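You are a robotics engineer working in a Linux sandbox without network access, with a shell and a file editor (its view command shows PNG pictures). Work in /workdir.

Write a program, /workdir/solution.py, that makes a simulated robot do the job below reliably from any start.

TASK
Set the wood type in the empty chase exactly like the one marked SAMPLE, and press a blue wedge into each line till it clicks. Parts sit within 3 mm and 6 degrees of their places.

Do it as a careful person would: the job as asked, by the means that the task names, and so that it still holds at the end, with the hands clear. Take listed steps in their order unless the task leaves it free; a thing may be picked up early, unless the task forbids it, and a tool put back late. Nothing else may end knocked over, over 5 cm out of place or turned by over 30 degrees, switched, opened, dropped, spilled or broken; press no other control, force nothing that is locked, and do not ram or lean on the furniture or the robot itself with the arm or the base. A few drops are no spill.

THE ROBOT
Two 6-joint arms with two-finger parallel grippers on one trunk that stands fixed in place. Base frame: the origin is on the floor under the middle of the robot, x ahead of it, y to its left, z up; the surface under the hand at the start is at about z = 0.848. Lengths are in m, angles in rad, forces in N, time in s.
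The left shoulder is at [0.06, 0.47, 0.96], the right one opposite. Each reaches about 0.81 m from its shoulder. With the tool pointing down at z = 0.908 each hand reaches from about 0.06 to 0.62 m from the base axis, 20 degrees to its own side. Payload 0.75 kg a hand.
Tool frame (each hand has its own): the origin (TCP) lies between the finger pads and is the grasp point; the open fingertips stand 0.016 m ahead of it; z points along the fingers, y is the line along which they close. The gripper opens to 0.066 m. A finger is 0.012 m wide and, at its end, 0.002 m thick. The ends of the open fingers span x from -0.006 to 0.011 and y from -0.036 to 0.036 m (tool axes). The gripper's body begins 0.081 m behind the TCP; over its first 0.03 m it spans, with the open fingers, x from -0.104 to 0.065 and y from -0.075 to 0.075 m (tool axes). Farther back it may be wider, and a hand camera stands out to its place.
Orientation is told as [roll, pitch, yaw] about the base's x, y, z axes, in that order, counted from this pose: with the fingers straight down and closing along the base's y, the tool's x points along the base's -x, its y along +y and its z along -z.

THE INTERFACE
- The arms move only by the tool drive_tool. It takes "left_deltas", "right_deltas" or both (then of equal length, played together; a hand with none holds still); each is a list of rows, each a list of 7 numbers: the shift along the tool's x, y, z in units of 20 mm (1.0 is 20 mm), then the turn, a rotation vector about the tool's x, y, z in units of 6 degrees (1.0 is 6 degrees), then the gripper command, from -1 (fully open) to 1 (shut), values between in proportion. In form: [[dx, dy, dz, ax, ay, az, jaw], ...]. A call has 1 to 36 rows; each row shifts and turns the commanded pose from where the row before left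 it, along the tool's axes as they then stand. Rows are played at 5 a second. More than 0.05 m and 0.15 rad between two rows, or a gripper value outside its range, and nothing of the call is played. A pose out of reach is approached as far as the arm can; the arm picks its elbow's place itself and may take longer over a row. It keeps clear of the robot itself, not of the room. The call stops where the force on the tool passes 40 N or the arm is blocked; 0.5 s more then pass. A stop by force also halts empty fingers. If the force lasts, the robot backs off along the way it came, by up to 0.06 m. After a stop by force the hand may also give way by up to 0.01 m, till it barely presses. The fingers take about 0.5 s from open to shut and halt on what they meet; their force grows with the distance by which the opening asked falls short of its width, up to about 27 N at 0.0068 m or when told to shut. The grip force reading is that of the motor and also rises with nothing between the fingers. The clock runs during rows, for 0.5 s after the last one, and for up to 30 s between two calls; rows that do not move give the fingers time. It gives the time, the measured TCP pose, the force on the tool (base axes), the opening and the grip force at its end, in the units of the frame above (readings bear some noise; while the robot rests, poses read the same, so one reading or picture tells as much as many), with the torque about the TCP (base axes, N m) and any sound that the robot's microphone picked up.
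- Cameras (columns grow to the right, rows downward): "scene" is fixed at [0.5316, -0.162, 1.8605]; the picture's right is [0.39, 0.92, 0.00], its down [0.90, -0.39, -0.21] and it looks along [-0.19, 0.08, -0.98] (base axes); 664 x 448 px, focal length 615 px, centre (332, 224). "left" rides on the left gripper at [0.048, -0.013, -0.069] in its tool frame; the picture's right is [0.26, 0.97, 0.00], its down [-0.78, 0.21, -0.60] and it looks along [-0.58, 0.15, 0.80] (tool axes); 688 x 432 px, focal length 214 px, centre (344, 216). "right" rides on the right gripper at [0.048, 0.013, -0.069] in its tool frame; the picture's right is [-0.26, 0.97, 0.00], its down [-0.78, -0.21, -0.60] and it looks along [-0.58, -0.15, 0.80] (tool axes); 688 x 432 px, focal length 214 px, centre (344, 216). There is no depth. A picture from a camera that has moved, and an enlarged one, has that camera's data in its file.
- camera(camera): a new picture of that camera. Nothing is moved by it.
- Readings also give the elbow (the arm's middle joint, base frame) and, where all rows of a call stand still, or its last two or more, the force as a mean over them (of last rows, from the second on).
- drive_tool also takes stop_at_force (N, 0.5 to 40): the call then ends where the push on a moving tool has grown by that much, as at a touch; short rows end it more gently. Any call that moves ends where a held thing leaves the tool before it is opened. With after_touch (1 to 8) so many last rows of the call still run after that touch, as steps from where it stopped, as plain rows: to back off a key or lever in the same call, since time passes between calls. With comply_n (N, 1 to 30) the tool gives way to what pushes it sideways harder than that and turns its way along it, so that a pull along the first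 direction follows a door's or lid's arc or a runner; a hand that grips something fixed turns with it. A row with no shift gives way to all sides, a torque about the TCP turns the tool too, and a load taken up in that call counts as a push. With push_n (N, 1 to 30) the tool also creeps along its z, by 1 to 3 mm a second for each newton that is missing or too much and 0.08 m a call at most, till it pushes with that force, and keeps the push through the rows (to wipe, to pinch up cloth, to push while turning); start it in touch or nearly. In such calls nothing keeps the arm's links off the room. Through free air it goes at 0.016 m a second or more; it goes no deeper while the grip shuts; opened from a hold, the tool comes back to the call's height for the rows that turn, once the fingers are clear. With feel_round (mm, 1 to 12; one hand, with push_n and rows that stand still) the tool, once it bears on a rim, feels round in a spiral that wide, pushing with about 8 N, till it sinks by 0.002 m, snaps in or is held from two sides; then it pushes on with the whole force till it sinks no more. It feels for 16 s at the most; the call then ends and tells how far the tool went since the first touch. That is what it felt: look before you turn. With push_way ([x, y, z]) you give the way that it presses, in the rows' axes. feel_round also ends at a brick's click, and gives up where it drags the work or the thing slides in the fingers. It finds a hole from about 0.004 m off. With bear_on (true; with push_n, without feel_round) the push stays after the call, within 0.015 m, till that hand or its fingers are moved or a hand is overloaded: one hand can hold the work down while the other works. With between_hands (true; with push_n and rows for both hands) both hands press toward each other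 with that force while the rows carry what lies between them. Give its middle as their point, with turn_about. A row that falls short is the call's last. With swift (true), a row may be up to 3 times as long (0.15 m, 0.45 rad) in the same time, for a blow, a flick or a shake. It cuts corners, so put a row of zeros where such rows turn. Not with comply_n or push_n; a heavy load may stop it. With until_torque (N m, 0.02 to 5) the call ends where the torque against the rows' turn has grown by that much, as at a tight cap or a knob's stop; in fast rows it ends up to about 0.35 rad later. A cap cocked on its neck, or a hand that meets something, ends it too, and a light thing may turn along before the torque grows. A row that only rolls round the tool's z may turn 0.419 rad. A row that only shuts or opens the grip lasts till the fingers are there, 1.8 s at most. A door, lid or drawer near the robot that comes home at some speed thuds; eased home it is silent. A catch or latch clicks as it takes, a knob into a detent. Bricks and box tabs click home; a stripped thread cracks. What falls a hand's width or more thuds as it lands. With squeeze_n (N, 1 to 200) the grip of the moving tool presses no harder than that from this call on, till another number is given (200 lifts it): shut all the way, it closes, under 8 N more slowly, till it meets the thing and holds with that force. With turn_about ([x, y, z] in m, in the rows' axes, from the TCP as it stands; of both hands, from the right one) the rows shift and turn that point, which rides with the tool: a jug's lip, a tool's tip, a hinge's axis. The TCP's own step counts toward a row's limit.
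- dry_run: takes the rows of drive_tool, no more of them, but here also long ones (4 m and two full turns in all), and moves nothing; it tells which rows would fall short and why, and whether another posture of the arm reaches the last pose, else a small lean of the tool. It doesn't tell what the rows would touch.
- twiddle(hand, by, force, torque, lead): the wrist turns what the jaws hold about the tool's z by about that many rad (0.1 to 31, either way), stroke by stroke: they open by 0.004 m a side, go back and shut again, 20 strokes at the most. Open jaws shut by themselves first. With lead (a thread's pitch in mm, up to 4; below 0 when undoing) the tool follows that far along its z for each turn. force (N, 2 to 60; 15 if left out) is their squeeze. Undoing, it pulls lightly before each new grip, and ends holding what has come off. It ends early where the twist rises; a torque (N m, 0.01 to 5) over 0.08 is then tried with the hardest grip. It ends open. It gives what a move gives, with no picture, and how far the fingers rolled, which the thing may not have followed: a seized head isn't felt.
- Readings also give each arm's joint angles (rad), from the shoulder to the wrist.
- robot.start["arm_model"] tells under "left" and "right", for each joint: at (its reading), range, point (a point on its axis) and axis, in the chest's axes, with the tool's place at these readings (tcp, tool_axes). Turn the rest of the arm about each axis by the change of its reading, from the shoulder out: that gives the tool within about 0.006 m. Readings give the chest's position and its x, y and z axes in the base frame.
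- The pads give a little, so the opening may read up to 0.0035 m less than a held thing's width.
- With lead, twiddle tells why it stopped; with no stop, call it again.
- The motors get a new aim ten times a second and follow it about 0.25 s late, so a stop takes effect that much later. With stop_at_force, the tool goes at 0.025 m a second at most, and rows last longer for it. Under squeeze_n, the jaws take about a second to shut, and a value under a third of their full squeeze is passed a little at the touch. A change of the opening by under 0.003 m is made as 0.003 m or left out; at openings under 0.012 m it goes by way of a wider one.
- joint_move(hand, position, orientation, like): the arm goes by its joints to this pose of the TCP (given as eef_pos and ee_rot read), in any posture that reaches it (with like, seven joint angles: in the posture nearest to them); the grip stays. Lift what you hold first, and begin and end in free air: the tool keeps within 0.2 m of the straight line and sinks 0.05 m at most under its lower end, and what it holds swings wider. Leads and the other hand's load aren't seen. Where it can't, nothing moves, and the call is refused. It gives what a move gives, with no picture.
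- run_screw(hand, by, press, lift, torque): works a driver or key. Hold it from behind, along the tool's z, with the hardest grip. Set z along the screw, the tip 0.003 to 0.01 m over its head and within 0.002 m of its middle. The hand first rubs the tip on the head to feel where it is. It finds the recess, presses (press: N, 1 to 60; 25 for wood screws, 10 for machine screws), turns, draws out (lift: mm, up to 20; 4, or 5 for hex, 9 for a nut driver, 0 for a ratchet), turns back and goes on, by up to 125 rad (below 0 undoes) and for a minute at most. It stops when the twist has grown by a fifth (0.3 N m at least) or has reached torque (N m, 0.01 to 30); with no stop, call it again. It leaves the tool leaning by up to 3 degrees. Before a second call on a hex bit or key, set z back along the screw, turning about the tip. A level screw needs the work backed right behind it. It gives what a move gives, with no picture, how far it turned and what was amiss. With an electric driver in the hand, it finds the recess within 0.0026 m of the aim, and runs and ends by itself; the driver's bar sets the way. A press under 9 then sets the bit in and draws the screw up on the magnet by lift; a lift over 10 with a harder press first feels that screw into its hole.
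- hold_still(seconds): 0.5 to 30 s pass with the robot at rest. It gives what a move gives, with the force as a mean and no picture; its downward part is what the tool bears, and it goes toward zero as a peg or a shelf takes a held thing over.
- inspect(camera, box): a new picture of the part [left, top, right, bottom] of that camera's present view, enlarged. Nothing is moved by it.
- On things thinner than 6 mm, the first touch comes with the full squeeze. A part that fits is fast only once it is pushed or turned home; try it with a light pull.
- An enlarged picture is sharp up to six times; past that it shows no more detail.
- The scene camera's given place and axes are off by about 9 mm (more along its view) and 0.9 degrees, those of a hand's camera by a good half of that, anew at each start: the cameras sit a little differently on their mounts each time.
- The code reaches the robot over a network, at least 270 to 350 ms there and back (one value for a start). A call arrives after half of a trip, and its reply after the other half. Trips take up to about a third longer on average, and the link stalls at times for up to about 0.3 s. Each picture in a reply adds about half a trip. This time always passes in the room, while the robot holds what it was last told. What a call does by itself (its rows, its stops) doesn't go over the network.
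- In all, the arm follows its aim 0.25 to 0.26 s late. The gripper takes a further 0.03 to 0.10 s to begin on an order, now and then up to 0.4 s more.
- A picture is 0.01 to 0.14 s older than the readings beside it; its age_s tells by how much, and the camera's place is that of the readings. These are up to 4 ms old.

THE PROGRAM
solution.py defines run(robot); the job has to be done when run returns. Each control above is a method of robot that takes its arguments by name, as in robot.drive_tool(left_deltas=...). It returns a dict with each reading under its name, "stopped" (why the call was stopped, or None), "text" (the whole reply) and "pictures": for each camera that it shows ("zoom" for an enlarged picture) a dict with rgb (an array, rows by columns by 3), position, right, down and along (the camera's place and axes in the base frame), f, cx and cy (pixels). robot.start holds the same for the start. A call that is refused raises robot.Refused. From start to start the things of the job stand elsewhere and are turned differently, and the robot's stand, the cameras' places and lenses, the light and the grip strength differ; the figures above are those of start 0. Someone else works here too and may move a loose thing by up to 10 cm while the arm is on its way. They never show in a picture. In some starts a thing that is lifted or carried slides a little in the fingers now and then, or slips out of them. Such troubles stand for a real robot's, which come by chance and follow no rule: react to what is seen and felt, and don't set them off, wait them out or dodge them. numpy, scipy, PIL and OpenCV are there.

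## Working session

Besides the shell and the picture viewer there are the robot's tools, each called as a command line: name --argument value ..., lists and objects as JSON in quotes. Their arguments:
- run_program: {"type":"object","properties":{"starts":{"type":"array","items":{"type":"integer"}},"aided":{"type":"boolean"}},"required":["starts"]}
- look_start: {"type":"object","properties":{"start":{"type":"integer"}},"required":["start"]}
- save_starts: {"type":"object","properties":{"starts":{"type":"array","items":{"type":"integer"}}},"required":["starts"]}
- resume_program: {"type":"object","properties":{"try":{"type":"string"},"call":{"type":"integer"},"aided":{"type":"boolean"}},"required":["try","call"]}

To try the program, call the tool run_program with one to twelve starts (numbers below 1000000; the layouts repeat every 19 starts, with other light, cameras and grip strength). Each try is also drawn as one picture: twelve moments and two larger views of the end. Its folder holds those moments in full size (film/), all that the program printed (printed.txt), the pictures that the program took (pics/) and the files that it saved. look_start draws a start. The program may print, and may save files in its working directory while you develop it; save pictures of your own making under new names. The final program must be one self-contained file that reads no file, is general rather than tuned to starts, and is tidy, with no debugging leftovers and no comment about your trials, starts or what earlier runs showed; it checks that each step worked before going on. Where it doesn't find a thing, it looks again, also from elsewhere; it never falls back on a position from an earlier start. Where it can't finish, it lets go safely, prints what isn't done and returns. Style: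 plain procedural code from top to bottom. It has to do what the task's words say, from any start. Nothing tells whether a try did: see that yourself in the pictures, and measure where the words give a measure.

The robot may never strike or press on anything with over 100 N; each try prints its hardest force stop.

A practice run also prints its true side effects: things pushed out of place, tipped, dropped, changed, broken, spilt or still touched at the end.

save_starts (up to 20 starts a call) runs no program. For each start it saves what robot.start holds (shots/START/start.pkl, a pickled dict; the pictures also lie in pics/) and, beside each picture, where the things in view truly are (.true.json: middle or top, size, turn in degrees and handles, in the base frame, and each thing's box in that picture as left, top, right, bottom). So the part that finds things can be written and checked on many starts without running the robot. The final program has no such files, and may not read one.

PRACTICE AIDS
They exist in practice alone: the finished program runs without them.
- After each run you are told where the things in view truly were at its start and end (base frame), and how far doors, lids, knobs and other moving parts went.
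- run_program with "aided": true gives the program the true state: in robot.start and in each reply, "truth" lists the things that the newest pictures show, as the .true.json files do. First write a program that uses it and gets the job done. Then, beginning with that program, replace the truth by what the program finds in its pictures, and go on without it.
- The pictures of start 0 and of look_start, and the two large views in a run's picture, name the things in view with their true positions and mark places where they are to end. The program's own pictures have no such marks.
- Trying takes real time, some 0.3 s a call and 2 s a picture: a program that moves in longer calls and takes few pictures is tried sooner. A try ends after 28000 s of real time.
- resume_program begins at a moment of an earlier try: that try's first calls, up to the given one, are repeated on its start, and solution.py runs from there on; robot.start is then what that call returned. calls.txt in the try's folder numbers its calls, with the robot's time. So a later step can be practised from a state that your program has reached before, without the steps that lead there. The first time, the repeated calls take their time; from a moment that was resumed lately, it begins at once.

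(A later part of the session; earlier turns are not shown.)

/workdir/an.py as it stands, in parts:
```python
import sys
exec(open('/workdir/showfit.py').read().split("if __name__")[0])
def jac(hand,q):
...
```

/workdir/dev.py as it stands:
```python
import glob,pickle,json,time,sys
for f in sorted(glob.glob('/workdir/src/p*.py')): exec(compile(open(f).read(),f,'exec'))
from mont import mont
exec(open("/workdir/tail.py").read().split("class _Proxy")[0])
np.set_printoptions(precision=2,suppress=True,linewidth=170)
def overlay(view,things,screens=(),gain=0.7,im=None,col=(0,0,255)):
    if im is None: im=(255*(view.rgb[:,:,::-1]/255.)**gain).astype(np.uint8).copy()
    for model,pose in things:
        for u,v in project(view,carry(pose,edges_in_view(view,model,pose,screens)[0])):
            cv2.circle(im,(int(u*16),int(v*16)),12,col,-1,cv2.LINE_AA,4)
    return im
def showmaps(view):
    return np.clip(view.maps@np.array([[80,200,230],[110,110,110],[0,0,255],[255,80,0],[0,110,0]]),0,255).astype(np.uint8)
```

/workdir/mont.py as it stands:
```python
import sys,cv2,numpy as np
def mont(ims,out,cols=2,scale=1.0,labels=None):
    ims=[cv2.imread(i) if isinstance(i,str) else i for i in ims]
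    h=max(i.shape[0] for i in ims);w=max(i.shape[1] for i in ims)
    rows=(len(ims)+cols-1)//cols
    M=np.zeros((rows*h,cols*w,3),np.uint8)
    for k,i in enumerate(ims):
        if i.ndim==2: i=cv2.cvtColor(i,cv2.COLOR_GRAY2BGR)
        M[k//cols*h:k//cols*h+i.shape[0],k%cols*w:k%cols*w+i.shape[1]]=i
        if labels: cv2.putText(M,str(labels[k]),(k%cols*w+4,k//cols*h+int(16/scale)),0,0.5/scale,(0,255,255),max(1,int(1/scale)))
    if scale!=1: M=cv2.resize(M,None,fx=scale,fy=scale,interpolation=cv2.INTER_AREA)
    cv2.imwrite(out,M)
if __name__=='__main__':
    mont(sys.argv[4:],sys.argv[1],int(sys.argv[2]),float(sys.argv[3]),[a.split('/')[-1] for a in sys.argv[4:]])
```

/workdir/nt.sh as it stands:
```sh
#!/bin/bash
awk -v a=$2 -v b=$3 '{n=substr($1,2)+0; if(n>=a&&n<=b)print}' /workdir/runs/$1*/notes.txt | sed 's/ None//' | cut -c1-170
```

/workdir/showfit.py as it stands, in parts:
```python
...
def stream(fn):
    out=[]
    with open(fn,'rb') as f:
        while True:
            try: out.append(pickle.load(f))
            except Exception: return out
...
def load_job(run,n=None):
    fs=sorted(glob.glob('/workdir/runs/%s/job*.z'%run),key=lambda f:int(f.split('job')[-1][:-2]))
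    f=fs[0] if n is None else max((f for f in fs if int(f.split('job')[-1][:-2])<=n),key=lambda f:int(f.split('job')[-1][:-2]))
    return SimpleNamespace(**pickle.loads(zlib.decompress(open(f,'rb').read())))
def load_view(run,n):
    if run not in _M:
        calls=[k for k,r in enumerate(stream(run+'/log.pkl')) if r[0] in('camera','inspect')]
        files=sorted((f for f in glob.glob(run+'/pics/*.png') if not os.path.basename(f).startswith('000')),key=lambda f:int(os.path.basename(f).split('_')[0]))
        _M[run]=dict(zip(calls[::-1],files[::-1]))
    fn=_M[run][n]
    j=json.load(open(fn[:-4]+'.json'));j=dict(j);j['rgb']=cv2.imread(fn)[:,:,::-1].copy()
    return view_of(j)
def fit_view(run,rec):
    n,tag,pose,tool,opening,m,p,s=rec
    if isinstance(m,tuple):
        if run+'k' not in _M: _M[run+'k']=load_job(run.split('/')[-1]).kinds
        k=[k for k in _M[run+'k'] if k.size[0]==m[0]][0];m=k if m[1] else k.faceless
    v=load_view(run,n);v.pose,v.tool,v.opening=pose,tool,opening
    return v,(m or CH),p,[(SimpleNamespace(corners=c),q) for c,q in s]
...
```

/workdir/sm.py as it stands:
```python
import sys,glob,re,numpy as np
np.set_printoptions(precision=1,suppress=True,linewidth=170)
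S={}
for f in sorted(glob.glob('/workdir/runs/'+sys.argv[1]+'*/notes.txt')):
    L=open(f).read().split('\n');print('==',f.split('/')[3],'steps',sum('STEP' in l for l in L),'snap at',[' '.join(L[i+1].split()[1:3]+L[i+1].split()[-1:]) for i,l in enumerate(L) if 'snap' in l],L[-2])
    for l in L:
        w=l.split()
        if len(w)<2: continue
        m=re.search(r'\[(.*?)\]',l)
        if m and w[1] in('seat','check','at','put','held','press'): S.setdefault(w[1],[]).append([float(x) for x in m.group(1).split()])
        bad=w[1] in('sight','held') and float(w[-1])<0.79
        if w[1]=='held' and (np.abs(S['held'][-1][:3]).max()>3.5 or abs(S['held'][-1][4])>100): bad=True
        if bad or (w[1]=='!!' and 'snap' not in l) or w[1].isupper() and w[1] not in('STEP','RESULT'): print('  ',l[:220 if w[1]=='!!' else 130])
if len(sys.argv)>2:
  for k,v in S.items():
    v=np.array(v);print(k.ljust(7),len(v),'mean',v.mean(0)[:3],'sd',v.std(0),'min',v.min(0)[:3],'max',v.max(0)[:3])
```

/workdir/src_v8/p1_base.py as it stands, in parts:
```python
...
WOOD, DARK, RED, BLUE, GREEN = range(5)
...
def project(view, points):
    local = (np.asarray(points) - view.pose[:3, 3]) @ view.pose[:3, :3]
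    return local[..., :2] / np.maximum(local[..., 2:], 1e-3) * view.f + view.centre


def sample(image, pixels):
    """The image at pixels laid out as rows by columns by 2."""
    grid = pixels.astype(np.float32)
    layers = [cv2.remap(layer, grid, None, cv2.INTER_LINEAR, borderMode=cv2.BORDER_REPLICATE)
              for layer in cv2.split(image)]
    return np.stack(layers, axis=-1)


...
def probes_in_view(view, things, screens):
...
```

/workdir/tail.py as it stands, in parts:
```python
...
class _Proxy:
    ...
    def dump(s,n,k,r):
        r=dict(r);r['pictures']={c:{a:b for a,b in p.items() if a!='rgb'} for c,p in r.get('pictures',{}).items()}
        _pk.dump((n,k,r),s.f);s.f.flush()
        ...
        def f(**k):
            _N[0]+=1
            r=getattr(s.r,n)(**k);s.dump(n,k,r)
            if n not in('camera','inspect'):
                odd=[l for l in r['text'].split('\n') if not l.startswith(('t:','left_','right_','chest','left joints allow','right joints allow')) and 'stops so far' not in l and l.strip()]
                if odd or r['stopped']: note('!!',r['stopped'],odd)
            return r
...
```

```bash
cd /workdir && python3 sm.py 032 x | tail -12; ./nt.sh 032_start306 0 420 | cut -c1-150 | grep -v check | head -130
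```

```text
   #1064 SETBACK a thing is not where it was last seen
   #1077 held right 16.00 [1.5 -0.1 0.2 0.7 41.1 -3.7] 0.61
   #1082 held right 16.00 [0.7 -0.7 0.3 0.3 -1.1 -5.0] 0.51
   #1082 SETBACK a part sits badly in the fingers
   #1089 held right 16.00 [1.4 -0.1 0.1 0.9 14.5 -4.2] 0.57
   #1202 DONE
at      43 mean [ 0.3 -0.  -0.1] sd [0.8 0.6 0.9 2.8 2.8 3. ] min [-1.6 -1.4 -1.9] max [1.5 1.7 1.8]
held    99 mean [-0.3 -0.1  0.4] sd [ 0.9  0.3  1.3  1.  21.3  3.7] min [-3.1 -0.7 -4. ] max [1.6 0.5 5.3]
put     93 mean [ 0.   0.5 -0.2] sd [0.8 0.7 1.9 3.3 4.6 2.6] min [-2.7 -2.  -4.6] max [2.  2.1 3.6]
seat    27 mean [2.9 0.4 1. ] sd [3.6 0.5 1.1 2.3 5.2 2.5] min [-1.2 -0.6 -1.2] max [8.6 0.9 3.3]
check   480 mean [ 0.2 -0.1  0. ] sd [0.5 0.3 0.  0.  0.  0. ] min [-1.3 -0.8  0. ] max [1.3 0.  0. ]
press   8 mean [0.9 0.9 2.8] sd [0.7 0.5 0.5] min [-0.1 -0.   1.9] max [1.7 1.8 3.6]
#6 mount left [-0.6 -0.6 -0.7 2.8 -0.1 -8.8] 1.00
#16 mount right [-1.4 1.2 -12.6 -2.3 -3.2 4.5] 0.99
#19 seek scene [496.5 -152.9 844.3] 0.98 False
#20 seek scene [560.7 -373.1 846.4] 0.97 True
#22 seek scene [496.5 -152.9 844.1] 0.98 False
#46 glyph 15 27.42 29.93 [6.3 22.2 28.1 34.8 38.0] []
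#46 glyph 19 29.14 30.05 [9.8 10.7 29.4 29.9 37.9] [54.1]
#46 glyph 3 31.40 29.92 [6.8 7.0 8.2 30.8 36.7] [46.4 58.8]
#46 glyph 51 23.29 30.16 [3.9 5.4 31.5 34.1 41.1] [30.4 41.8]
#46 glyph 47 24.57 29.83 [5.5 6.8 24.4 32.8 32.8] [38.4 47.5]
#46 glyph 55 18.87 29.96 [3.3 3.6 5.0 5.8 59.9] [146.3 152.3]
#46 glyph 51 23.29 30.16 [5.0 5.7 32.3 34.5 41.5] [0.0 30.4]
#46 glyph 3 31.40 29.92 [7.8 8.3 9.0 30.7 36.1] [0.0 46.4]
#46 glyph 61 13.54 29.63 [6.2 6.6 58.3 59.2 60.6] [59.4 65.4]
#46 glyph 19 29.14 30.05 [10.0 11.0 29.1 29.6 36.9] [0.0 30.4]
#46 glyph 55 18.87 29.96 [3.8 4.8 5.6 6.0 59.6] [0.0 146.3]
#46 glyph 47 24.57 29.83 [6.0 6.5 24.7 32.4 32.5] [0.0 38.4]
#46 glyph 23 28.68 29.94 [8.0 8.5 14.6 15.3 21.4] [33.7 45.4]
#46 glyph 35 26.63 30.15 [7.7 18.6 24.2 24.6 28.8] [15.4 37.4]
#46 glyph 3 31.40 29.92 [7.1 7.6 8.4 30.7 36.9] [0.0 46.4]
#46 glyph 27 25.30 29.91 [8.1 22.3 23.2 30.7 31.4] [21.7 46.6]
#48 chase [496.5 -153.0 844.1] -94.97 0.99
#50 identify 31.40 [544.8 231.4 848.1] -81.28 [0.0 0.0 1.0] [98.1 98.1] True True
#51 identify 31.40 [536.6 284.4 848.1] -81.14 [0.0 -0.0 1.0] [97.6 97.6] True True
#52 identify 28.68 [569.2 72.3 848.1] 98.61 [0.0 -0.0 1.0] [97.4 97.4] True True
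#53 identify 27.42 [553.0 178.3 848.1] -81.34 [0.0 0.0 1.0] [97.8 97.8] True True
#54 identify 29.14 [481.4 275.5 848.1] -81.19 [-0.0 0.0 1.0] [97.6 97.6] True True
#55 identify 25.30 [489.5 222.6 848.1] -81.25 [0.0 0.0 1.0] [98.1 98.1] True True
#56 identify 29.14 [442.4 160.7 848.1] -81.16 [0.0 0.0 1.0] [97.7 97.7] True True
#57 identify 26.63 [403.3 46.0 848.1] -81.01 [0.0 -0.0 1.0] [98.6 98.6] True True
#58 identify 31.40 [379.1 205.1 848.1] -81.38 [0.0 -0.0 1.0] [97.6 97.6] True True
#59 identify 24.57 [426.3 267.0 848.1] -81.81 [0.0 -0.0 1.0] [96.1 96.1] True True
#60 identify 23.29 [497.6 169.4 848.1] -81.20 [0.0 -0.0 1.0] [97.9 97.9] True True
#61 identify 24.57 [513.8 63.5 848.1] -81.97 [0.0 0.0 1.0] [97.6 97.6] True True
#62 identify 23.29 [395.2 98.9 848.1] -80.95 [-0.0 0.0 1.0] [97.8 97.8] True True
#63 identify 18.87 [434.4 213.8 848.1] -81.28 [0.0 -0.0 1.0] [97.6 97.6] True True
#64 identify 18.87 [505.8 116.5 848.1] -81.06 [0.0 -0.0 1.0] [97.3 97.3] True True
#65 identify 16.00 [371.0 257.7 848.1] -81.16 [-0.0 0.0 1.0] [95.2 95.2] True True
#66 identify 16.00 [450.4 107.5 848.1] -81.03 [0.0 -0.0 1.0] [98.2 98.2] True True
#67 identify 16.00 [561.1 125.0 848.1] -81.33 [0.0 -0.0 1.0] [97.6 97.6] True True
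#68 identify 13.54 [458.4 54.7 848.1] -80.99 [-0.0 0.0 1.0] [99.3 99.3] True True
#68 survey 19 missing 0
#68 STEP left 27.42 [553.0 178.3] [388.4 153.0] cost 3.91 tilt [15.0 15.0] False [0.0 0.0 1.0] [0.0 0.0 1.0]
#70 rough left 27.42 blur 16.53 [-11.7 5.6 1.6 16.6 8.0 -56.9] 1.00
#72 sight left 27.42 blur 3.70 [-1.0 -0.3 -1.1 11.7 14.7 -13.4] 0.99
#74 at grasp [0.4 -0.2 0.6 -1.0 0.6 -0.4]
#75 shut 28.80 30.00 32.70
#77 held left 27.42 [-1.0 0.3 0.7 -1.0 33.4 -2.3] 0.95
#79 held left 27.42 [0.6 -0.1 -0.5 -1.2 -29.1 -2.6] 0.94
#81 put -2.00 [0.4 1.0 3.6 7.1 1.9 6.9] (1.50 -1.70 4.30)
#82 put 2.00 [0.4 0.6 -0.2 3.1 -1.9 5.0] (-7.20 4.20 3.10)
#83 put 6.00 [0.9 1.0 -0.2 4.8 -6.0 4.6] (-0.40 1.00 10.50)
#88 chase [496.5 -153.0 844.1] -94.98 0.99
#90 identify 27.42 [390.6 146.4 848.1] -94.92 [-0.0 0.0 1.0] [97.5 97.5] True True
#90 survey 19 missing 0
#90 STEP right 27.42 [390.6 146.4] [542.9 -219.4] cost 2.02 tilt [35.0 35.0] True [-0.0 0.0 1.0] [0.0 -0.0 1.0]
#92 rough right 27.42 blur 16.23 [-13.9 -0.8 -4.9 8.6 -35.4 -74.9] 0.95
#94 sight right 27.42 blur 3.67 [-0.7 -1.4 0.0 2.4 4.1 -14.3] 0.91
#101 at grasp [-1.6 -0.0 1.1 -5.0 -5.6 1.4]
#102 shut 28.80 30.00 33.10
#104 held right 27.42 [1.0 -0.0 2.5 1.9 5.7 -8.1] 0.58
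#106 sight right 179.10 blur 4.85 [3.3 -12.0 -0.0 -25.2 -25.6 26.4] 0.92
#107 held right 27.42 [0.6 0.0 2.5 1.5 35.8 -8.3] 0.79
#111 seat [7.5 0.7 1.3 -1.8 0.4 -3.6] (-15.40 -4.40 0.90)
#112 seat [-0.1 0.6 1.3 5.5 11.8 0.1] (4.20 0.60 7.80)
#117 chase [495.8 -153.0 844.1] -95.28 0.98
#118 doubt 28.68 0.99 1.00
#118 survey 18 missing 0
#118 STEP left 26.63 [403.3 46.0] [553.8 178.4] cost 4.21 tilt [15.0 15.0] False [0.0 -0.0 1.0] [0.0 0.0 1.0]
#120 sight left 26.63 blur 2.91 [-4.5 -2.9 -0.2 2.9 3.0 -12.7] 0.99
#122 at grasp [0.6 -0.9 -0.0 2.6 2.0 2.3]
#123 shut 28.80 30.00 33.50
#125 held left 26.63 [-0.7 0.3 0.4 -1.1 33.3 -2.7] 0.95
#127 held left 26.63 [-0.1 0.3 -0.3 0.8 0.0 -1.8] 0.90
#129 put -2.00 [0.2 0.6 2.0 -0.1 0.2 -0.4] (1.20 -0.40 3.80)
#130 put 2.00 [0.2 0.7 -1.1 -0.1 0.2 -0.4] (1.20 -0.80 8.40)
#131 put 6.00 [0.7 1.2 -1.5 1.5 -5.9 0.0] (8.80 -3.50 14.70)
#136 chase [495.7 -153.0 844.1] -95.27 0.98
#137 doubt 28.68 0.99 0.99
#138 identify 26.63 [554.1 177.3 848.1] -81.11 [0.0 0.0 1.0] [97.3 97.3] True True
#138 survey 18 missing 0
#138 STEP left 29.14 [481.4 275.5] [403.8 49.0] cost 1.79 tilt [15.0 15.0] False [-0.0 0.0 1.0] [0.0 0.0 1.0]
#140 sight left 29.14 blur 2.54 [-1.3 1.9 0.1 -3.4 1.3 -3.6] 0.99
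#142 at grasp [0.9 -0.2 -0.3 4.3 3.5 1.9]
#143 shut 28.80 30.00 33.40
#145 held left 29.14 [-0.2 -0.1 -0.5 -1.2 2.6 -0.8] 0.98
#147 held left 29.14 [-0.8 0.3 1.0 -0.3 16.0 -1.2] 0.95
#149 put -2.00 [-0.3 1.1 2.4 2.8 2.4 2.8] (2.90 -2.70 5.70)
#150 put 2.00 [0.0 1.2 -0.4 3.5 -1.6 4.0] (3.50 -2.90 8.40)
#151 put 6.00 [1.2 1.6 -0.6 5.3 -6.7 4.5] (1.90 -0.10 10.10)
#156 chase [495.7 -153.0 844.1] -95.28 0.98
#157 doubt 28.68 0.99 0.99
#158 identify 29.14 [406.3 47.3 848.1] -80.62 [-0.0 0.0 1.0] [98.8 98.8] True True
#158 survey 18 missing 0
#158 STEP right 29.14 [406.3 47.3] [544.4 -191.8] cost 0.36 tilt [25.0 25.0] True [-0.0 0.0 1.0] [-0.0 -0.0 1.0]
#160 doubt 29.14 0.90 0.71
#160 sight right 29.14 blur 2.33 [-0.8 2.1 0.6 -1.5 -4.3 -7.3] 0.87
#162 at grasp [-0.5 -0.0 0.5 -1.8 -3.4 -4.4]
#163 shut 28.80 30.00 32.90
#165 held right 29.14 [0.0 0.0 0.6 -0.5 20.1 3.4] 0.87
#167 sight right 179.10 blur 2.26 [-0.7 0.7 0.3 -3.5 -19.4 4.0] 0.93
#168 held right 29.14 [-0.0 0.0 -0.1 -0.6 9.5 4.6] 0.79
#172 seat [7.5 0.6 1.8 -0.4 4.7 -4.4] (-16.20 -7.70 -0.40)
#173 seat [0.1 0.6 0.4 2.4 13.6 -3.8] (-1.00 -0.20 7.10)
#178 chase [495.6 -153.0 844.1] -95.31 0.98
#179 doubt 28.68 0.99 0.99
#179 survey 17 missing 0
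#179 STEP left 31.40 [544.8 231.4] [403.7 49.2] cost 1.89 tilt [15.0 15.0] False [0.0 0.0 1.0] [0.0 0.0 1.0]
#181 sight left 31.40 blur 2.13 [0.7 0.1 0.0 -4.1 3.8 -0.6] 0.99
#183 at grasp [-0.3 -1.4 0.3 0.8 0.9 -5.9]
#184 shut 28.80 30.00 33.20
#186 held left 31.40 [-0.5 -0.1 -0.1 -1.6 -5.1 2.7] 0.92
#188 held left 31.40 [-0.6 0.3 0.8 -0.9 19.8 3.2] 0.96
#190 put -2.00 [0.1 0.8 2.3 5.0 -1.2 -1.9] (1.50 -0.80 4.10)
#191 put 2.00 [-0.4 0.2 -0.6 2.0 -1.0 1.4] (-6.20 7.20 4.10)
#192 put 6.00 [-0.1 0.3 -0.6 1.9 -5.0 -0.6] (-3.80 5.10 8.00)
#197 chase [495.6 -153.0 844.1] -95.33 0.98
#199 identify 31.40 [404.9 48.5 848.1] -80.15 [0.0 -0.0 1.0] [98.4 98.4] True True
#199 survey 17 missing 0
#199 STEP right 31.40 [404.9 48.5] [547.0 -161.8] cost 0.46 tilt [25.0 25.0] True [0.0 -0.0 1.0] [-0.0 -0.0 1.0]
#201 sight right 31.40 blur 2.17 [0.1 0.3 -0.1 -3.5 -2.1 -19.3] 0.89
#203 at grasp [1.2 -1.3 -1.0 1.0 5.5 -2.7]
#204 shut 28.80 30.00 33.20
#206 held right 31.40 [-0.0 -0.0 0.4 -0.8 25.5 1.9] 0.93
#208 sight right 179.10 blur 2.16 [-0.1 -0.0 -0.6 -6.4 -18.4 7.0] 0.95
#209 held right 31.40 [-0.5 -0.4 1.0 -1.5 20.6 2.3] 0.79
#213 seat [7.8 0.3 1.9 2.5 1.5 -8.6] (-18.10 -9.10 -1.70)
#214 seat [-0.3 0.6 -1.0 -2.2 6.8 -5.0] (9.20 4.40 7.40)
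#219 chase [495.7 -153.0 844.1] -95.32 0.98
#220 doubt 28.68 0.99 0.99
```

```bash
cd /workdir && grep "held right\|sight right" runs/032_start306/notes.txt | awk '{print $1,$2,$4,$NF}' | tr '\n' ';'; python3 showfit.py 032_start306 13 16 94 104 107 160 168 1077 1082
```

```text
#94 sight 27.42 0.91;#104 held 27.42 0.58;#106 sight 179.10 0.92;#107 held 27.42 0.79;#160 sight 29.14 0.87;#165 held 29.14 0.87;#167 sight 179.10 0.93;#168 held 29.14 0.79;#201 sight 31.40 0.89;#206 held 31.40 0.93;#208 sight 179.10 0.95;#209 held 31.40 0.79;#242 sight 23.29 0.91;#247 held 23.29 0.93;#249 sight 179.10 0.97;#250 held 23.29 0.77;#285 sight 24.57 0.86;#290 held 24.57 0.86;#292 sight 179.10 0.98;#293 held 24.57 0.81;#334 sight 18.87 0.88;#339 held 18.87 0.89;#341 sight 179.10 0.95;#342 held 18.87 0.60;#348 held 18.87 0.88;#361 sight 18.87 0.87;#366 held 18.87 0.87;#368 sight 179.10 0.93;#369 held 18.87 0.56;#375 held 18.87 0.88;#388 sight 18.87 0.86;#393 held 18.87 0.78;#395 sight 179.10 0.89;#396 held 18.87 0.48;#402 held 18.87 0.88;#415 sight 18.87 0.86;#420 held 18.87 0.76;#422 sight 179.10 0.96;#423 held 18.87 0.57;#429 held 18.87 0.89;#461 sight 24.57 0.89;#466 held 24.57 0.94;#468 sight 179.10 0.95;#469 held 24.57 0.81;#507 sight 28.68 0.85;#512 held 28.68 0.91;#514 sight 179.10 0.96;#515 held 28.68 0.81;#548 sight 26.63 0.86;#553 held 26.63 0.92;#555 sight 179.10 0.98;#556 held 26.63 0.76;#590 sight 31.40 0.90;#595 held 31.40 0.93;#597 sight 179.10 0.99;#598 held 31.40 0.85;#634 sight 25.30 0.85;#639 held 25.30 0.94;#641 sight 179.10 0.98;#642 held 25.30 0.79;#655 sight 18.87 0.83;#660 held 18.87 0.91;#662 sight 179.10 0.91;#663 held 18.87 0.50;#669 held 18.87 0.89;#704 sight 18.87 0.84;#710 held 18.87 0.88;#712 sight 179.10 0.98;#713 held 18.87 0.63;#720 held 18.87 0.87;#736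 sight 18.87 0.79;#741 held 18.87 0.85;#745 sight 179.10 0.96;#746 held 18.87 0.50;#752 held 18.87 0.89;#765 sight 18.87 0.79;#770 held 18.87 0.88;#772 sight 179.10 0.94;#773 held 18.87 0.49;#780 held 18.87 0.83;#795 sight 18.87 0.77;#800 held 18.87 0.86;#804 sight 179.10 0.94;#805 held 18.87 0.49;#811 held 18.87 0.72;#823 sight 18.87 0.78;#832 held 18.87 0.81;#834 sight 179.10 0.94;#835 held 18.87 0.48;#841 held 18.87 0.84;#875 sight 18.87 0.79;#882 held 18.87 0.90;#884 sight 179.10 0.96;#885 held 18.87 0.69;#891 held 18.87 0.88;#926 sight 16.00 0.83;#932 held 16.00 0.54;#934 sight 179.10 0.99;#935 held 16.00 0.59;#942 held 16.00 0.49;#956 sight 16.00 0.73;#964 sight 16.00 0.72;#972 sight 16.00 0.69;#982 sight 16.00 0.81;#990 sight 16.00 0.88;#992 sight 16.00 0.74;#1000 sight 16.00 0.71;#1008 sight 16.00 0.69;#1040 sight 179.10 0.98;#1042 sight 179.10 0.99;#1056 sight 16.00 0.57;#1064 sight 16.00 0.77;#1072 sight 16.00 0.82;#1077 held 16.00 0.61;#1081 sight 179.10 0.97;#1082 held 16.00 0.51;#1089 held 16.00 0.57;#1164 sight 16.00 0.97;#1169 held 16.00 0.89;#1171 sight 179.10 0.99;#1172 held 16.00 0.86;#1188 sight 179.10 0.99;
```

View /workdir/v/f.png

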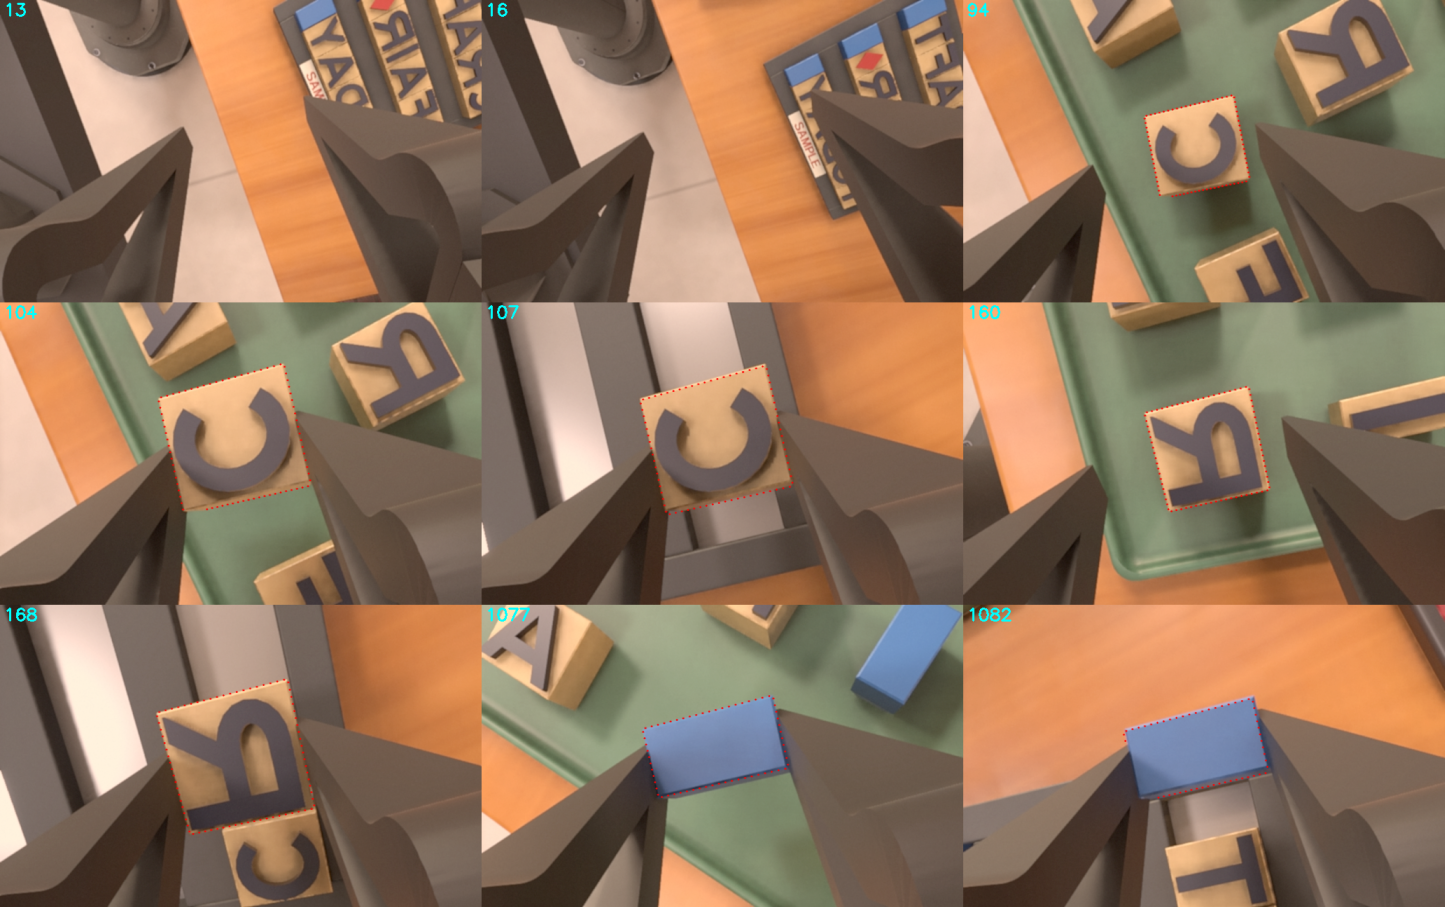

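```bash
cd /workdir && cat > t37.py <<'EOF'
import sys
argv=sys.argv;sys.argv=['x']
__name__='x'
exec(open('/workdir/showfit.py').read())
run=glob.glob('/workdir/runs/'+argv[1]+'*')[0]
ims=[]
for n in map(int,argv[2:]):
    v=load_view(run,n)
    ims+= [cv2.resize(v.rgb[:,:,::-1],(344,216)),cv2.resize(showmaps(v),(344,216))]
    cv2.putText(ims[-2],str(n),(5,22),0,0.6,(255,255,0),2)
mont(ims,'v/f.png',4)
EOF
python3 t37.py 032_start306 104 342 396 773 795 932 1056 1082 120 46
```

```text
(no output)
```

View /workdir/v/f.png

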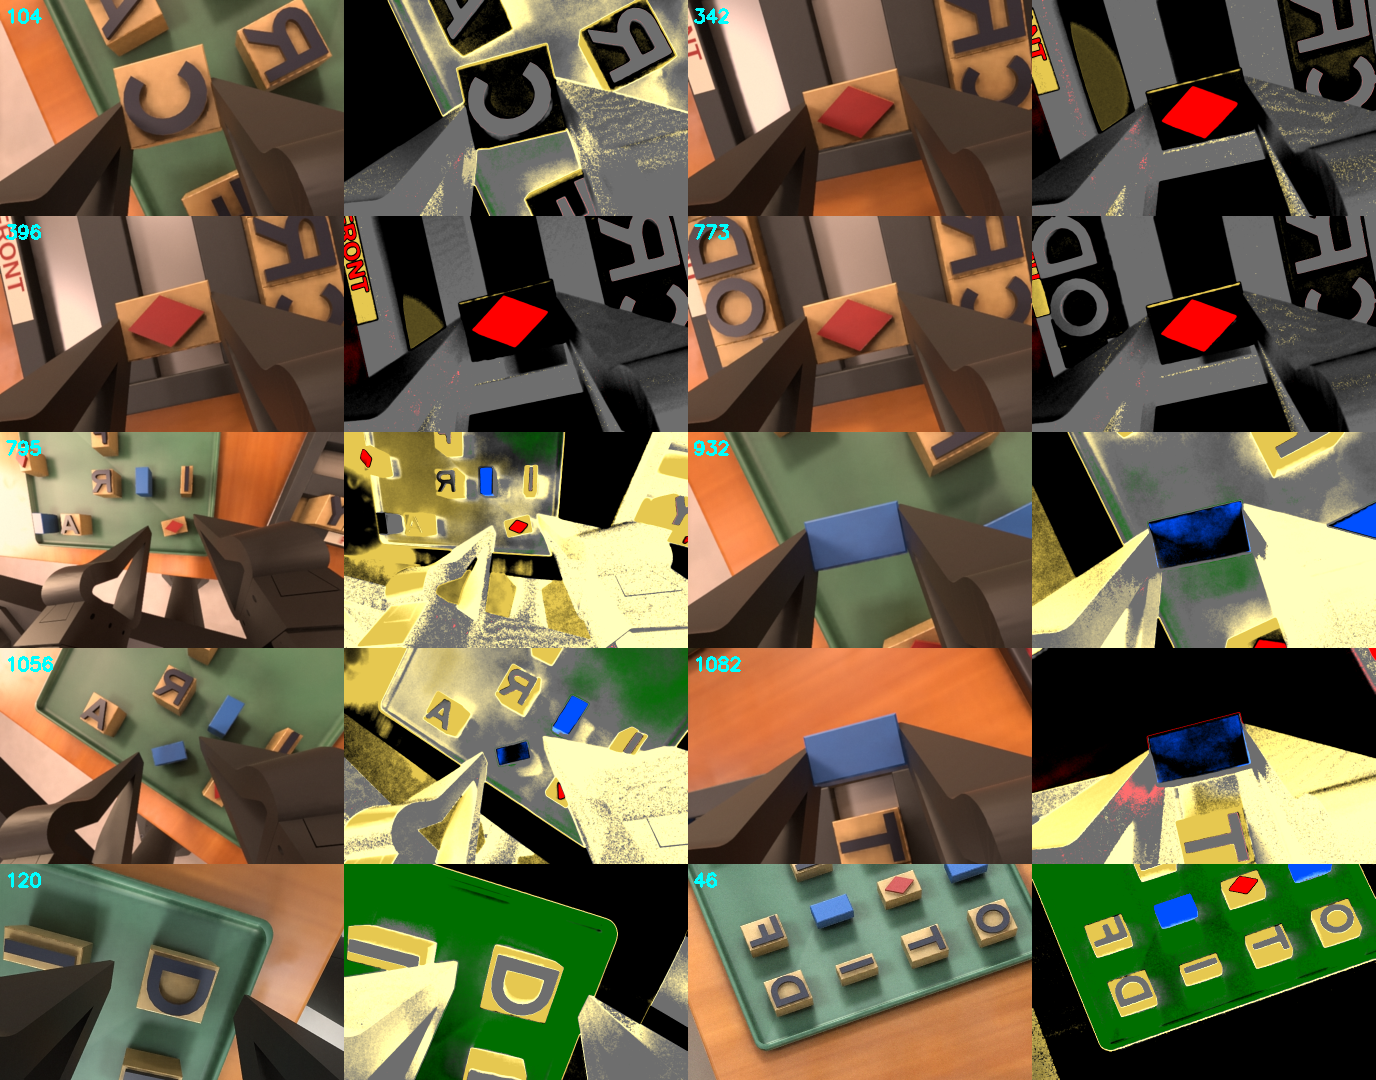

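```bash
cd /workdir && ls runs | tr '\n' ' '; echo; ls shots | tr '\n' ' '; df -h . | tail -1; cat > t38.py <<'EOF'
import glob,cv2,numpy as np,re
from mont import mont
st={}
for d in sorted(glob.glob('runs/*_start*'))+sorted(glob.glob('shots/*')):
    s=int(re.findall(r'\d+',d)[-1])
    if s not in st and all(glob.glob(d+'/pics/000_%s.png'%c) for c in('scene','left','right')): st[s]=d
print(len(st))
ks=[306,301,302,303,304,305,307,308]
ims=[];lab=[]
for s in ks:
    for c in('scene','left','right'):
        ims.append(cv2.resize(cv2.imread(st[s]+'/pics/000_%s.png'%c),(230,144),interpolation=cv2.INTER_AREA));lab.append('%d %s'%(s,c))
mont(ims,'v/f.png',6,1.0,lab)
EOF
python3 t38.py
```

```text
002_start1 003_start0 004_start0 005_start0 005_start10 005_start4 006_start0 007_start0 008_start0 008_start10 008_start4 009_start0 009_start10 009_start4 010_start1 010_start2 010_start3 010_start4 010_start5 010_start6 011_start2 012_start11 012_start12 012_start13 012_start14 012_start15 012_start16 012_start17 012_start7 012_start8 012_start9 013_start1 013_start2 013_start3 013_start7 013_start8 013_start9 014_start1 014_start11 014_start12 014_start13 014_start14 014_start15 014_start7 014_start8 015_start1 016_start1 017_start1 018_start1 019_start1 019_start13 019_start5 019_start8 020_start18 020_start19 020_start21 020_start22 020_start23 020_start24 020_start25 020_start27 020_start28 020_start29 020_start35 020_start36 021_start25 022_start29 023_start18 023_start22 023_start23 023_start25 023_start28 023_start35 024_start11 024_start13 024_start16 024_start3 024_start5 024_start7 025_start101 025_start102 025_start103 025_start104 025_start105 025_start106 025_start107 025_start108 025_start109 025_start110 025_start111 025_start112 026_start12 026_start17 026_start3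 026_start9 027_start12 028_start12 029_start201 029_start202 029_start203 029_start204 029_start205 029_start206 029_start207 029_start208 030_start201 030_start206 031_start301 031_start302 031_start303 031_start304 031_start305 031_start306 031_start307 031_start308 031_start309 031_start310 032_start306 
0 1 10 11 12 13 14 15 16 17 18 2 3 4 5 6 7 8 9 /dev/vda        252G   16G   66G  19% /
60
```

View /workdir/v/f.png

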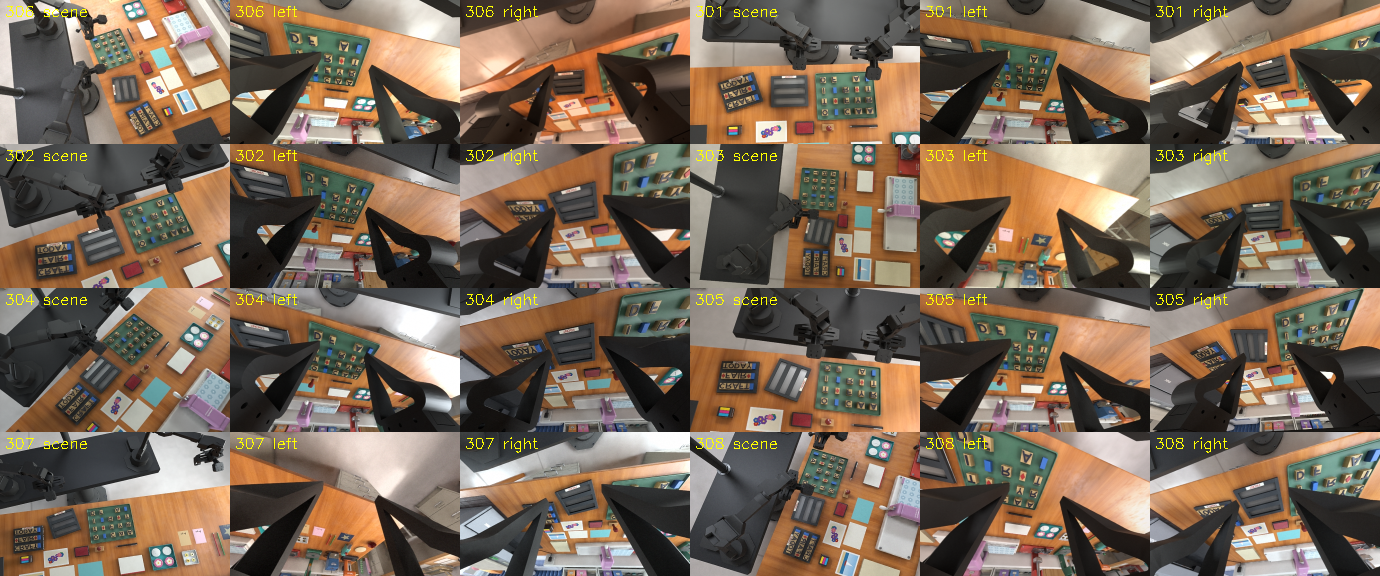

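```bash
cd /workdir && cat > t39.py <<'EOF'
import sys,re
argv=sys.argv;sys.argv=['x']
__name__='x'
exec(open('/workdir/showfit.py').read())
runs={}
for d in sorted(glob.glob('runs/02[04569]_start*')+glob.glob('runs/03[02]_start*')):
    runs[int(re.findall(r'\d+',d)[-1])]='/workdir/'+d
out=[]
for s,run in runs.items():
    log=stream(run+'/log.pkl')
    try: recs=stream(run+'/fits.pkl')
    except Exception: continue
    cnt={}
    for rec in recs:
        if rec[1] not in('held','sight','identify') or rec[5] is None: continue
        cam=log[rec[0]][1].get('camera')
        isw=isinstance(rec[5],tuple) and abs(rec[5][0]-0.016)<1e-6
        key=(cam,rec[1],isw);cnt[key]=cnt.get(key,0)+1
        if cnt[key]>(4 if isw else 18) or (not isw and cnt[key]%3): continue
        try: v,m,p,sc=fit_view(run,rec)
        except Exception as e: print(s,e);break
        pts,paint,w=probes_in_view(v,[(m,p)],sc)
        px=sample(v.rgb.astype(np.float32),project(v,pts)[None])[0]
        for c in set(paint):
            k=(paint==c)&(w>0.5)
            if k.sum()>20: out.append((s,run,rec[0],cam,rec[1],c,np.median(px[k],0)))
        k=w<0
        if rec[1]!='held' and k.sum()>20: out.append((s,run,rec[0],cam,rec[1],GREEN,np.median(px[k],0)))
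pickle.dump(out,open('t39.pkl','wb'));print(len(out),len(runs))
EOF
export OMP_NUM_THREADS=1; time python3 t39.py
```

```text
Traceback (most recent call last):
  File "/workdir/t39.py", line 23, in <module>
    px=sample(v.rgb.astype(np.float32),project(v,pts)[None])[0]
       ~~~~~~^^^^^^^^^^^^^^^^^^^^^^^^^^^^^^^^^^^^^^^^^^^^^^^
  File "/workdir/src/p1_base.py", line 363, in sample
    layers = [cv2.remap(layer, grid, None, cv2.INTER_LINEAR, borderMode=cv2.BORDER_REPLICATE)
              ~~~~~~~~~^^^^^^^^^^^^^^^^^^^^^^^^^^^^^^^^^^^^^^^^^^^^^^^^^^^^^^^^^^^^^^^^^^^^^^
cv2.error: OpenCV(4.12.0) /io/opencv/modules/imgproc/src/imgwarp.cpp:1703: error: (-215:Assertion failed) !_map1.empty() in function 'remap'


real	0m1.208s
user	0m1.002s
sys	0m0.092s
```

```bash
cd /workdir && sed -i 's/^        px=sample/        if len(pts)<40: continue\n        px=sample/' t39.py; export OMP_NUM_THREADS=1; time python3 t39.py; cat > t40.py <<'EOF'
import pickle,cv2,numpy as np,collections
np.set_printoptions(precision=3,suppress=True,linewidth=170)
o=pickle.load(open('t39.pkl','rb'))
D=collections.defaultdict(lambda:collections.defaultdict(list))
for s,run,n,cam,tag,c,rgb in o: D[s,run,cam][c].append(rgb)
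def lr(x): x=np.log(np.asarray(x,float)+1);return np.stack([x[...,0]-x[...,1],x[...,2]-x[...,1]],-1)
def grey(rgb):
    x=cv2.blur(rgb.astype(np.float32),(5,5)).reshape(-1,3)
    x=x[(x.max(1)<110)&(x.min(1)>25)]
    l=lr(x);c=np.zeros(2)
    for r in(0.35,0.2,0.15):
        c=np.median(l[np.linalg.norm(l-c,axis=1)<r],0)
    return c
rows=[]
for (s,run,cam),d in D.items():
    if not all(k in d for k in(0,1,3,4)): continue
    g=grey(cv2.imread(run+'/pics/000_%s.png'%cam)[:,:,::-1])
    rows.append((s,cam,np.r_[g,*[np.median(lr(d[k]),0) for k in(0,1,3,4)]]))
for cam in('scene','left','right'):
    A=np.array([r[2] for r in rows if r[1]==cam]);print(cam,len(A));print(' mean',A.mean(0));print(' sd  ',A.std(0));print(' sd after',(A-np.tile(A[:,:2],5)).std(0));B=A-np.tile(A[:,:2],5);print(' max before',np.abs(A-A.mean(0)).max(0));print(' max after',np.abs(B-B.mean(0)).max(0))
for r in sorted(rows,key=lambda r:r[2][0]-r[2][1])[:5]+sorted(rows,key=lambda r:r[2][0]-r[2][1])[-8:]: print(r)
EOF
python3 t40.py
```

```text
3822 42
scene 42
 mean [-0.008 -0.005  0.154 -0.338 -0.028  0.124 -0.465  0.48  -0.265 -0.168]
 sd   [0.035 0.036 0.031 0.039 0.034 0.035 0.045 0.033 0.038 0.037]
 sd after [0.    0.    0.009 0.019 0.008 0.024 0.034 0.024 0.02  0.014]
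 max before [0.076 0.082 0.077 0.093 0.064 0.065 0.102 0.078 0.088 0.079]
 max after [0.    0.    0.03  0.052 0.017 0.059 0.096 0.059 0.048 0.031]
left 39
 mean [ 0.051 -0.066  0.18  -0.355 -0.028  0.132 -0.465  0.501 -0.286 -0.18 ]
 sd   [0.038 0.036 0.03  0.033 0.036 0.041 0.058 0.037 0.037 0.042]
 sd after [0.    0.    0.02  0.024 0.022 0.027 0.043 0.023 0.03  0.035]
 max before [0.097 0.084 0.087 0.087 0.103 0.126 0.142 0.111 0.108 0.086]
 max after [0.    0.    0.043 0.047 0.045 0.055 0.131 0.057 0.083 0.067]
right 41
 mean [ 0.04  -0.055  0.186 -0.366 -0.027  0.155 -0.488  0.513 -0.275 -0.189]
 sd   [0.052 0.041 0.043 0.038 0.051 0.044 0.153 0.038 0.061 0.036]
 sd after [0.    0.    0.024 0.032 0.021 0.043 0.153 0.033 0.051 0.035]
 max before [0.213 0.143 0.181 0.13  0.242 0.126 0.894 0.156 0.251 0.125]
 max after [0.    0.    0.059 0.077 0.047 0.077 0.928 0.076 0.285 0.076]
(28, 'scene', array([-0.072,  0.077,  0.098, -0.246, -0.086,  0.17 , -0.506,  0.542, -0.332, -0.088]))
(13, 'scene', array([-0.069,  0.054,  0.11 , -0.29 , -0.083,  0.167, -0.514,  0.528, -0.334, -0.114]))
(24, 'scene', array([-0.065,  0.054,  0.106, -0.265, -0.073,  0.129, -0.514,  0.523, -0.307, -0.101]))
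(5, 'scene', array([-0.066,  0.036,  0.112, -0.317, -0.087,  0.18 , -0.567,  0.547, -0.35 , -0.136]))
(35, 'scene', array([-0.063,  0.031,  0.108, -0.308, -0.074,  0.171, -0.529,  0.525, -0.299, -0.108]))
(108, 'left', array([ 0.082, -0.123,  0.213, -0.385,  0.024,  0.057, -0.344,  0.416, -0.248, -0.251]))
(21, 'left', array([ 0.111, -0.095,  0.205, -0.338,  0.009,  0.091, -0.424,  0.502, -0.23 , -0.153]))
(111, 'right', array([ 0.098, -0.109,  0.242, -0.425,  0.046,  0.092, -0.409,  0.454, -0.214, -0.245]))
(22, 'left', array([ 0.075, -0.15 ,  0.192, -0.439, -0.03 ,  0.104, -0.572,  0.474, -0.293, -0.262]))
(3, 'left', array([ 0.109, -0.12 ,  0.213, -0.398, -0.006,  0.1  , -0.374,  0.425, -0.311, -0.249]))
(13, 'right', array([ 0.149, -0.1  ,  0.251, -0.401,  0.034,  0.178, -0.514,  0.526, -0.223, -0.2  ]))
(35, 'left', array([ 0.147, -0.112,  0.234, -0.389,  0.03 ,  0.087, -0.399,  0.472, -0.232, -0.204]))
(306, 'right', array([ 0.253, -0.198,  0.367, -0.482,  0.214,  0.029, -0.241,  0.357, -0.093, -0.313]))
real	0m42.421s
user	0m36.128s
sys	0m1.566s
```

save_starts --starts '[1000,1001,1002,1003,1004,1005,1006,1007,1008,1009,1010,1011,1012,1013,1014,1015,1016,1017,1018,1019]'

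```text
shots/1000: start.pkl, pics/000_scene.true.json, pics/000_right.true.json, pics/000_left.true.json
shots/1001: start.pkl, pics/000_scene.true.json, pics/000_right.true.json, pics/000_left.true.json
shots/1002: start.pkl, pics/000_scene.true.json, pics/000_right.true.json, pics/000_left.true.json
shots/1003: start.pkl, pics/000_scene.true.json, pics/000_right.true.json, pics/000_left.true.json
shots/1004: start.pkl, pics/000_scene.true.json, pics/000_right.true.json, pics/000_left.true.json
shots/1005: start.pkl, pics/000_scene.true.json, pics/000_right.true.json, pics/000_left.true.json
shots/1006: start.pkl, pics/000_scene.true.json, pics/000_right.true.json, pics/000_left.true.json
shots/1007: start.pkl, pics/000_scene.true.json, pics/000_right.true.json, pics/000_left.true.json
shots/1008: start.pkl, pics/000_scene.true.json, pics/000_right.true.json, pics/000_left.true.json
shots/1009: start.pkl, pics/000_scene.true.json, pics/000_right.true.json, pics/000_left.true.json
shots/1010: start.pkl, pics/000_scene.true.json, pics/000_right.true.json, pics/000_left.true.json
shots/1011: start.pkl, pics/000_scene.true.json, pics/000_right.true.json, pics/000_left.true.json
shots/1012: start.pkl, pics/000_scene.true.json, pics/000_right.true.json, pics/000_left.true.json
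shots/1013: start.pkl, pics/000_scene.true.json, pics/000_right.true.json, pics/000_left.true.json
shots/1014: start.pkl, pics/000_scene.true.json, pics/000_right.true.json, pics/000_left.true.json
shots/1015: start.pkl, pics/000_scene.true.json, pics/000_right.true.json, pics/000_left.true.json
shots/1016: start.pkl, pics/000_scene.true.json, pics/000_right.true.json, pics/000_left.true.json
shots/1017: start.pkl, pics/000_scene.true.json, pics/000_right.true.json, pics/000_left.true.json
shots/1018: start.pkl, pics/000_scene.true.json, pics/000_right.true.json, pics/000_left.true.json
shots/1019: start.pkl, pics/000_scene.true.json, pics/000_right.true.json, pics/000_left.true.json
```

save_starts --starts '[1020,1021,1022,1023,1024,1025,1026,1027,1028,1029,1030,1031,1032,1033,1034,1035,1036,1037,1038,1039]'

```text
shots/1020: start.pkl, pics/000_scene.true.json, pics/000_right.true.json, pics/000_left.true.json
shots/1021: start.pkl, pics/000_scene.true.json, pics/000_right.true.json, pics/000_left.true.json
shots/1022: start.pkl, pics/000_scene.true.json, pics/000_right.true.json, pics/000_left.true.json
shots/1023: start.pkl, pics/000_scene.true.json, pics/000_right.true.json, pics/000_left.true.json
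shots/1024: start.pkl, pics/000_scene.true.json, pics/000_right.true.json, pics/000_left.true.json
shots/1025: start.pkl, pics/000_scene.true.json, pics/000_right.true.json, pics/000_left.true.json
shots/1026: start.pkl, pics/000_scene.true.json, pics/000_right.true.json, pics/000_left.true.json
shots/1027: start.pkl, pics/000_scene.true.json, pics/000_right.true.json, pics/000_left.true.json
shots/1028: start.pkl, pics/000_scene.true.json, pics/000_right.true.json, pics/000_left.true.json
shots/1029: start.pkl, pics/000_scene.true.json, pics/000_right.true.json, pics/000_left.true.json
shots/1030: start.pkl, pics/000_scene.true.json, pics/000_right.true.json, pics/000_left.true.json
shots/1031: start.pkl, pics/000_scene.true.json, pics/000_right.true.json, pics/000_left.true.json
shots/1032: start.pkl, pics/000_scene.true.json, pics/000_right.true.json, pics/000_left.true.json
shots/1033: start.pkl, pics/000_scene.true.json, pics/000_right.true.json, pics/000_left.true.json
shots/1034: start.pkl, pics/000_scene.true.json, pics/000_right.true.json, pics/000_left.true.json
shots/1035: start.pkl, pics/000_scene.true.json, pics/000_right.true.json, pics/000_left.true.json
shots/1036: start.pkl, pics/000_scene.true.json, pics/000_right.true.json, pics/000_left.true.json
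shots/1037: start.pkl, pics/000_scene.true.json, pics/000_right.true.json, pics/000_left.true.json
shots/1038: start.pkl, pics/000_scene.true.json, pics/000_right.true.json, pics/000_left.true.json
shots/1039: start.pkl, pics/000_scene.true.json, pics/000_right.true.json, pics/000_left.true.json
```

save_starts --starts '[1040,1041,1042,1043,1044,1045,1046,1047,1048,1049,1050,1051,1052,1053,1054,1055,1056,1057,1058,1059]'

```text
shots/1040: start.pkl, pics/000_scene.true.json, pics/000_right.true.json, pics/000_left.true.json
shots/1041: start.pkl, pics/000_scene.true.json, pics/000_right.true.json, pics/000_left.true.json
shots/1042: start.pkl, pics/000_scene.true.json, pics/000_right.true.json, pics/000_left.true.json
shots/1043: start.pkl, pics/000_scene.true.json, pics/000_right.true.json, pics/000_left.true.json
shots/1044: start.pkl, pics/000_scene.true.json, pics/000_right.true.json, pics/000_left.true.json
shots/1045: start.pkl, pics/000_scene.true.json, pics/000_right.true.json, pics/000_left.true.json
shots/1046: start.pkl, pics/000_scene.true.json, pics/000_right.true.json, pics/000_left.true.json
shots/1047: start.pkl, pics/000_scene.true.json, pics/000_right.true.json, pics/000_left.true.json
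shots/1048: start.pkl, pics/000_scene.true.json, pics/000_right.true.json, pics/000_left.true.json
shots/1049: start.pkl, pics/000_scene.true.json, pics/000_right.true.json, pics/000_left.true.json
shots/1050: start.pkl, pics/000_scene.true.json, pics/000_right.true.json, pics/000_left.true.json
shots/1051: start.pkl, pics/000_scene.true.json, pics/000_right.true.json, pics/000_left.true.json
shots/1052: start.pkl, pics/000_scene.true.json, pics/000_right.true.json, pics/000_left.true.json
shots/1053: start.pkl, pics/000_scene.true.json, pics/000_right.true.json, pics/000_left.true.json
shots/1054: start.pkl, pics/000_scene.true.json, pics/000_right.true.json, pics/000_left.true.json
shots/1055: start.pkl, pics/000_scene.true.json, pics/000_right.true.json, pics/000_left.true.json
shots/1056: start.pkl, pics/000_scene.true.json, pics/000_right.true.json, pics/000_left.true.json
shots/1057: start.pkl, pics/000_scene.true.json, pics/000_right.true.json, pics/000_left.true.json
shots/1058: start.pkl, pics/000_scene.true.json, pics/000_right.true.json, pics/000_left.true.json
shots/1059: start.pkl, pics/000_scene.true.json, pics/000_right.true.json, pics/000_left.true.json
```

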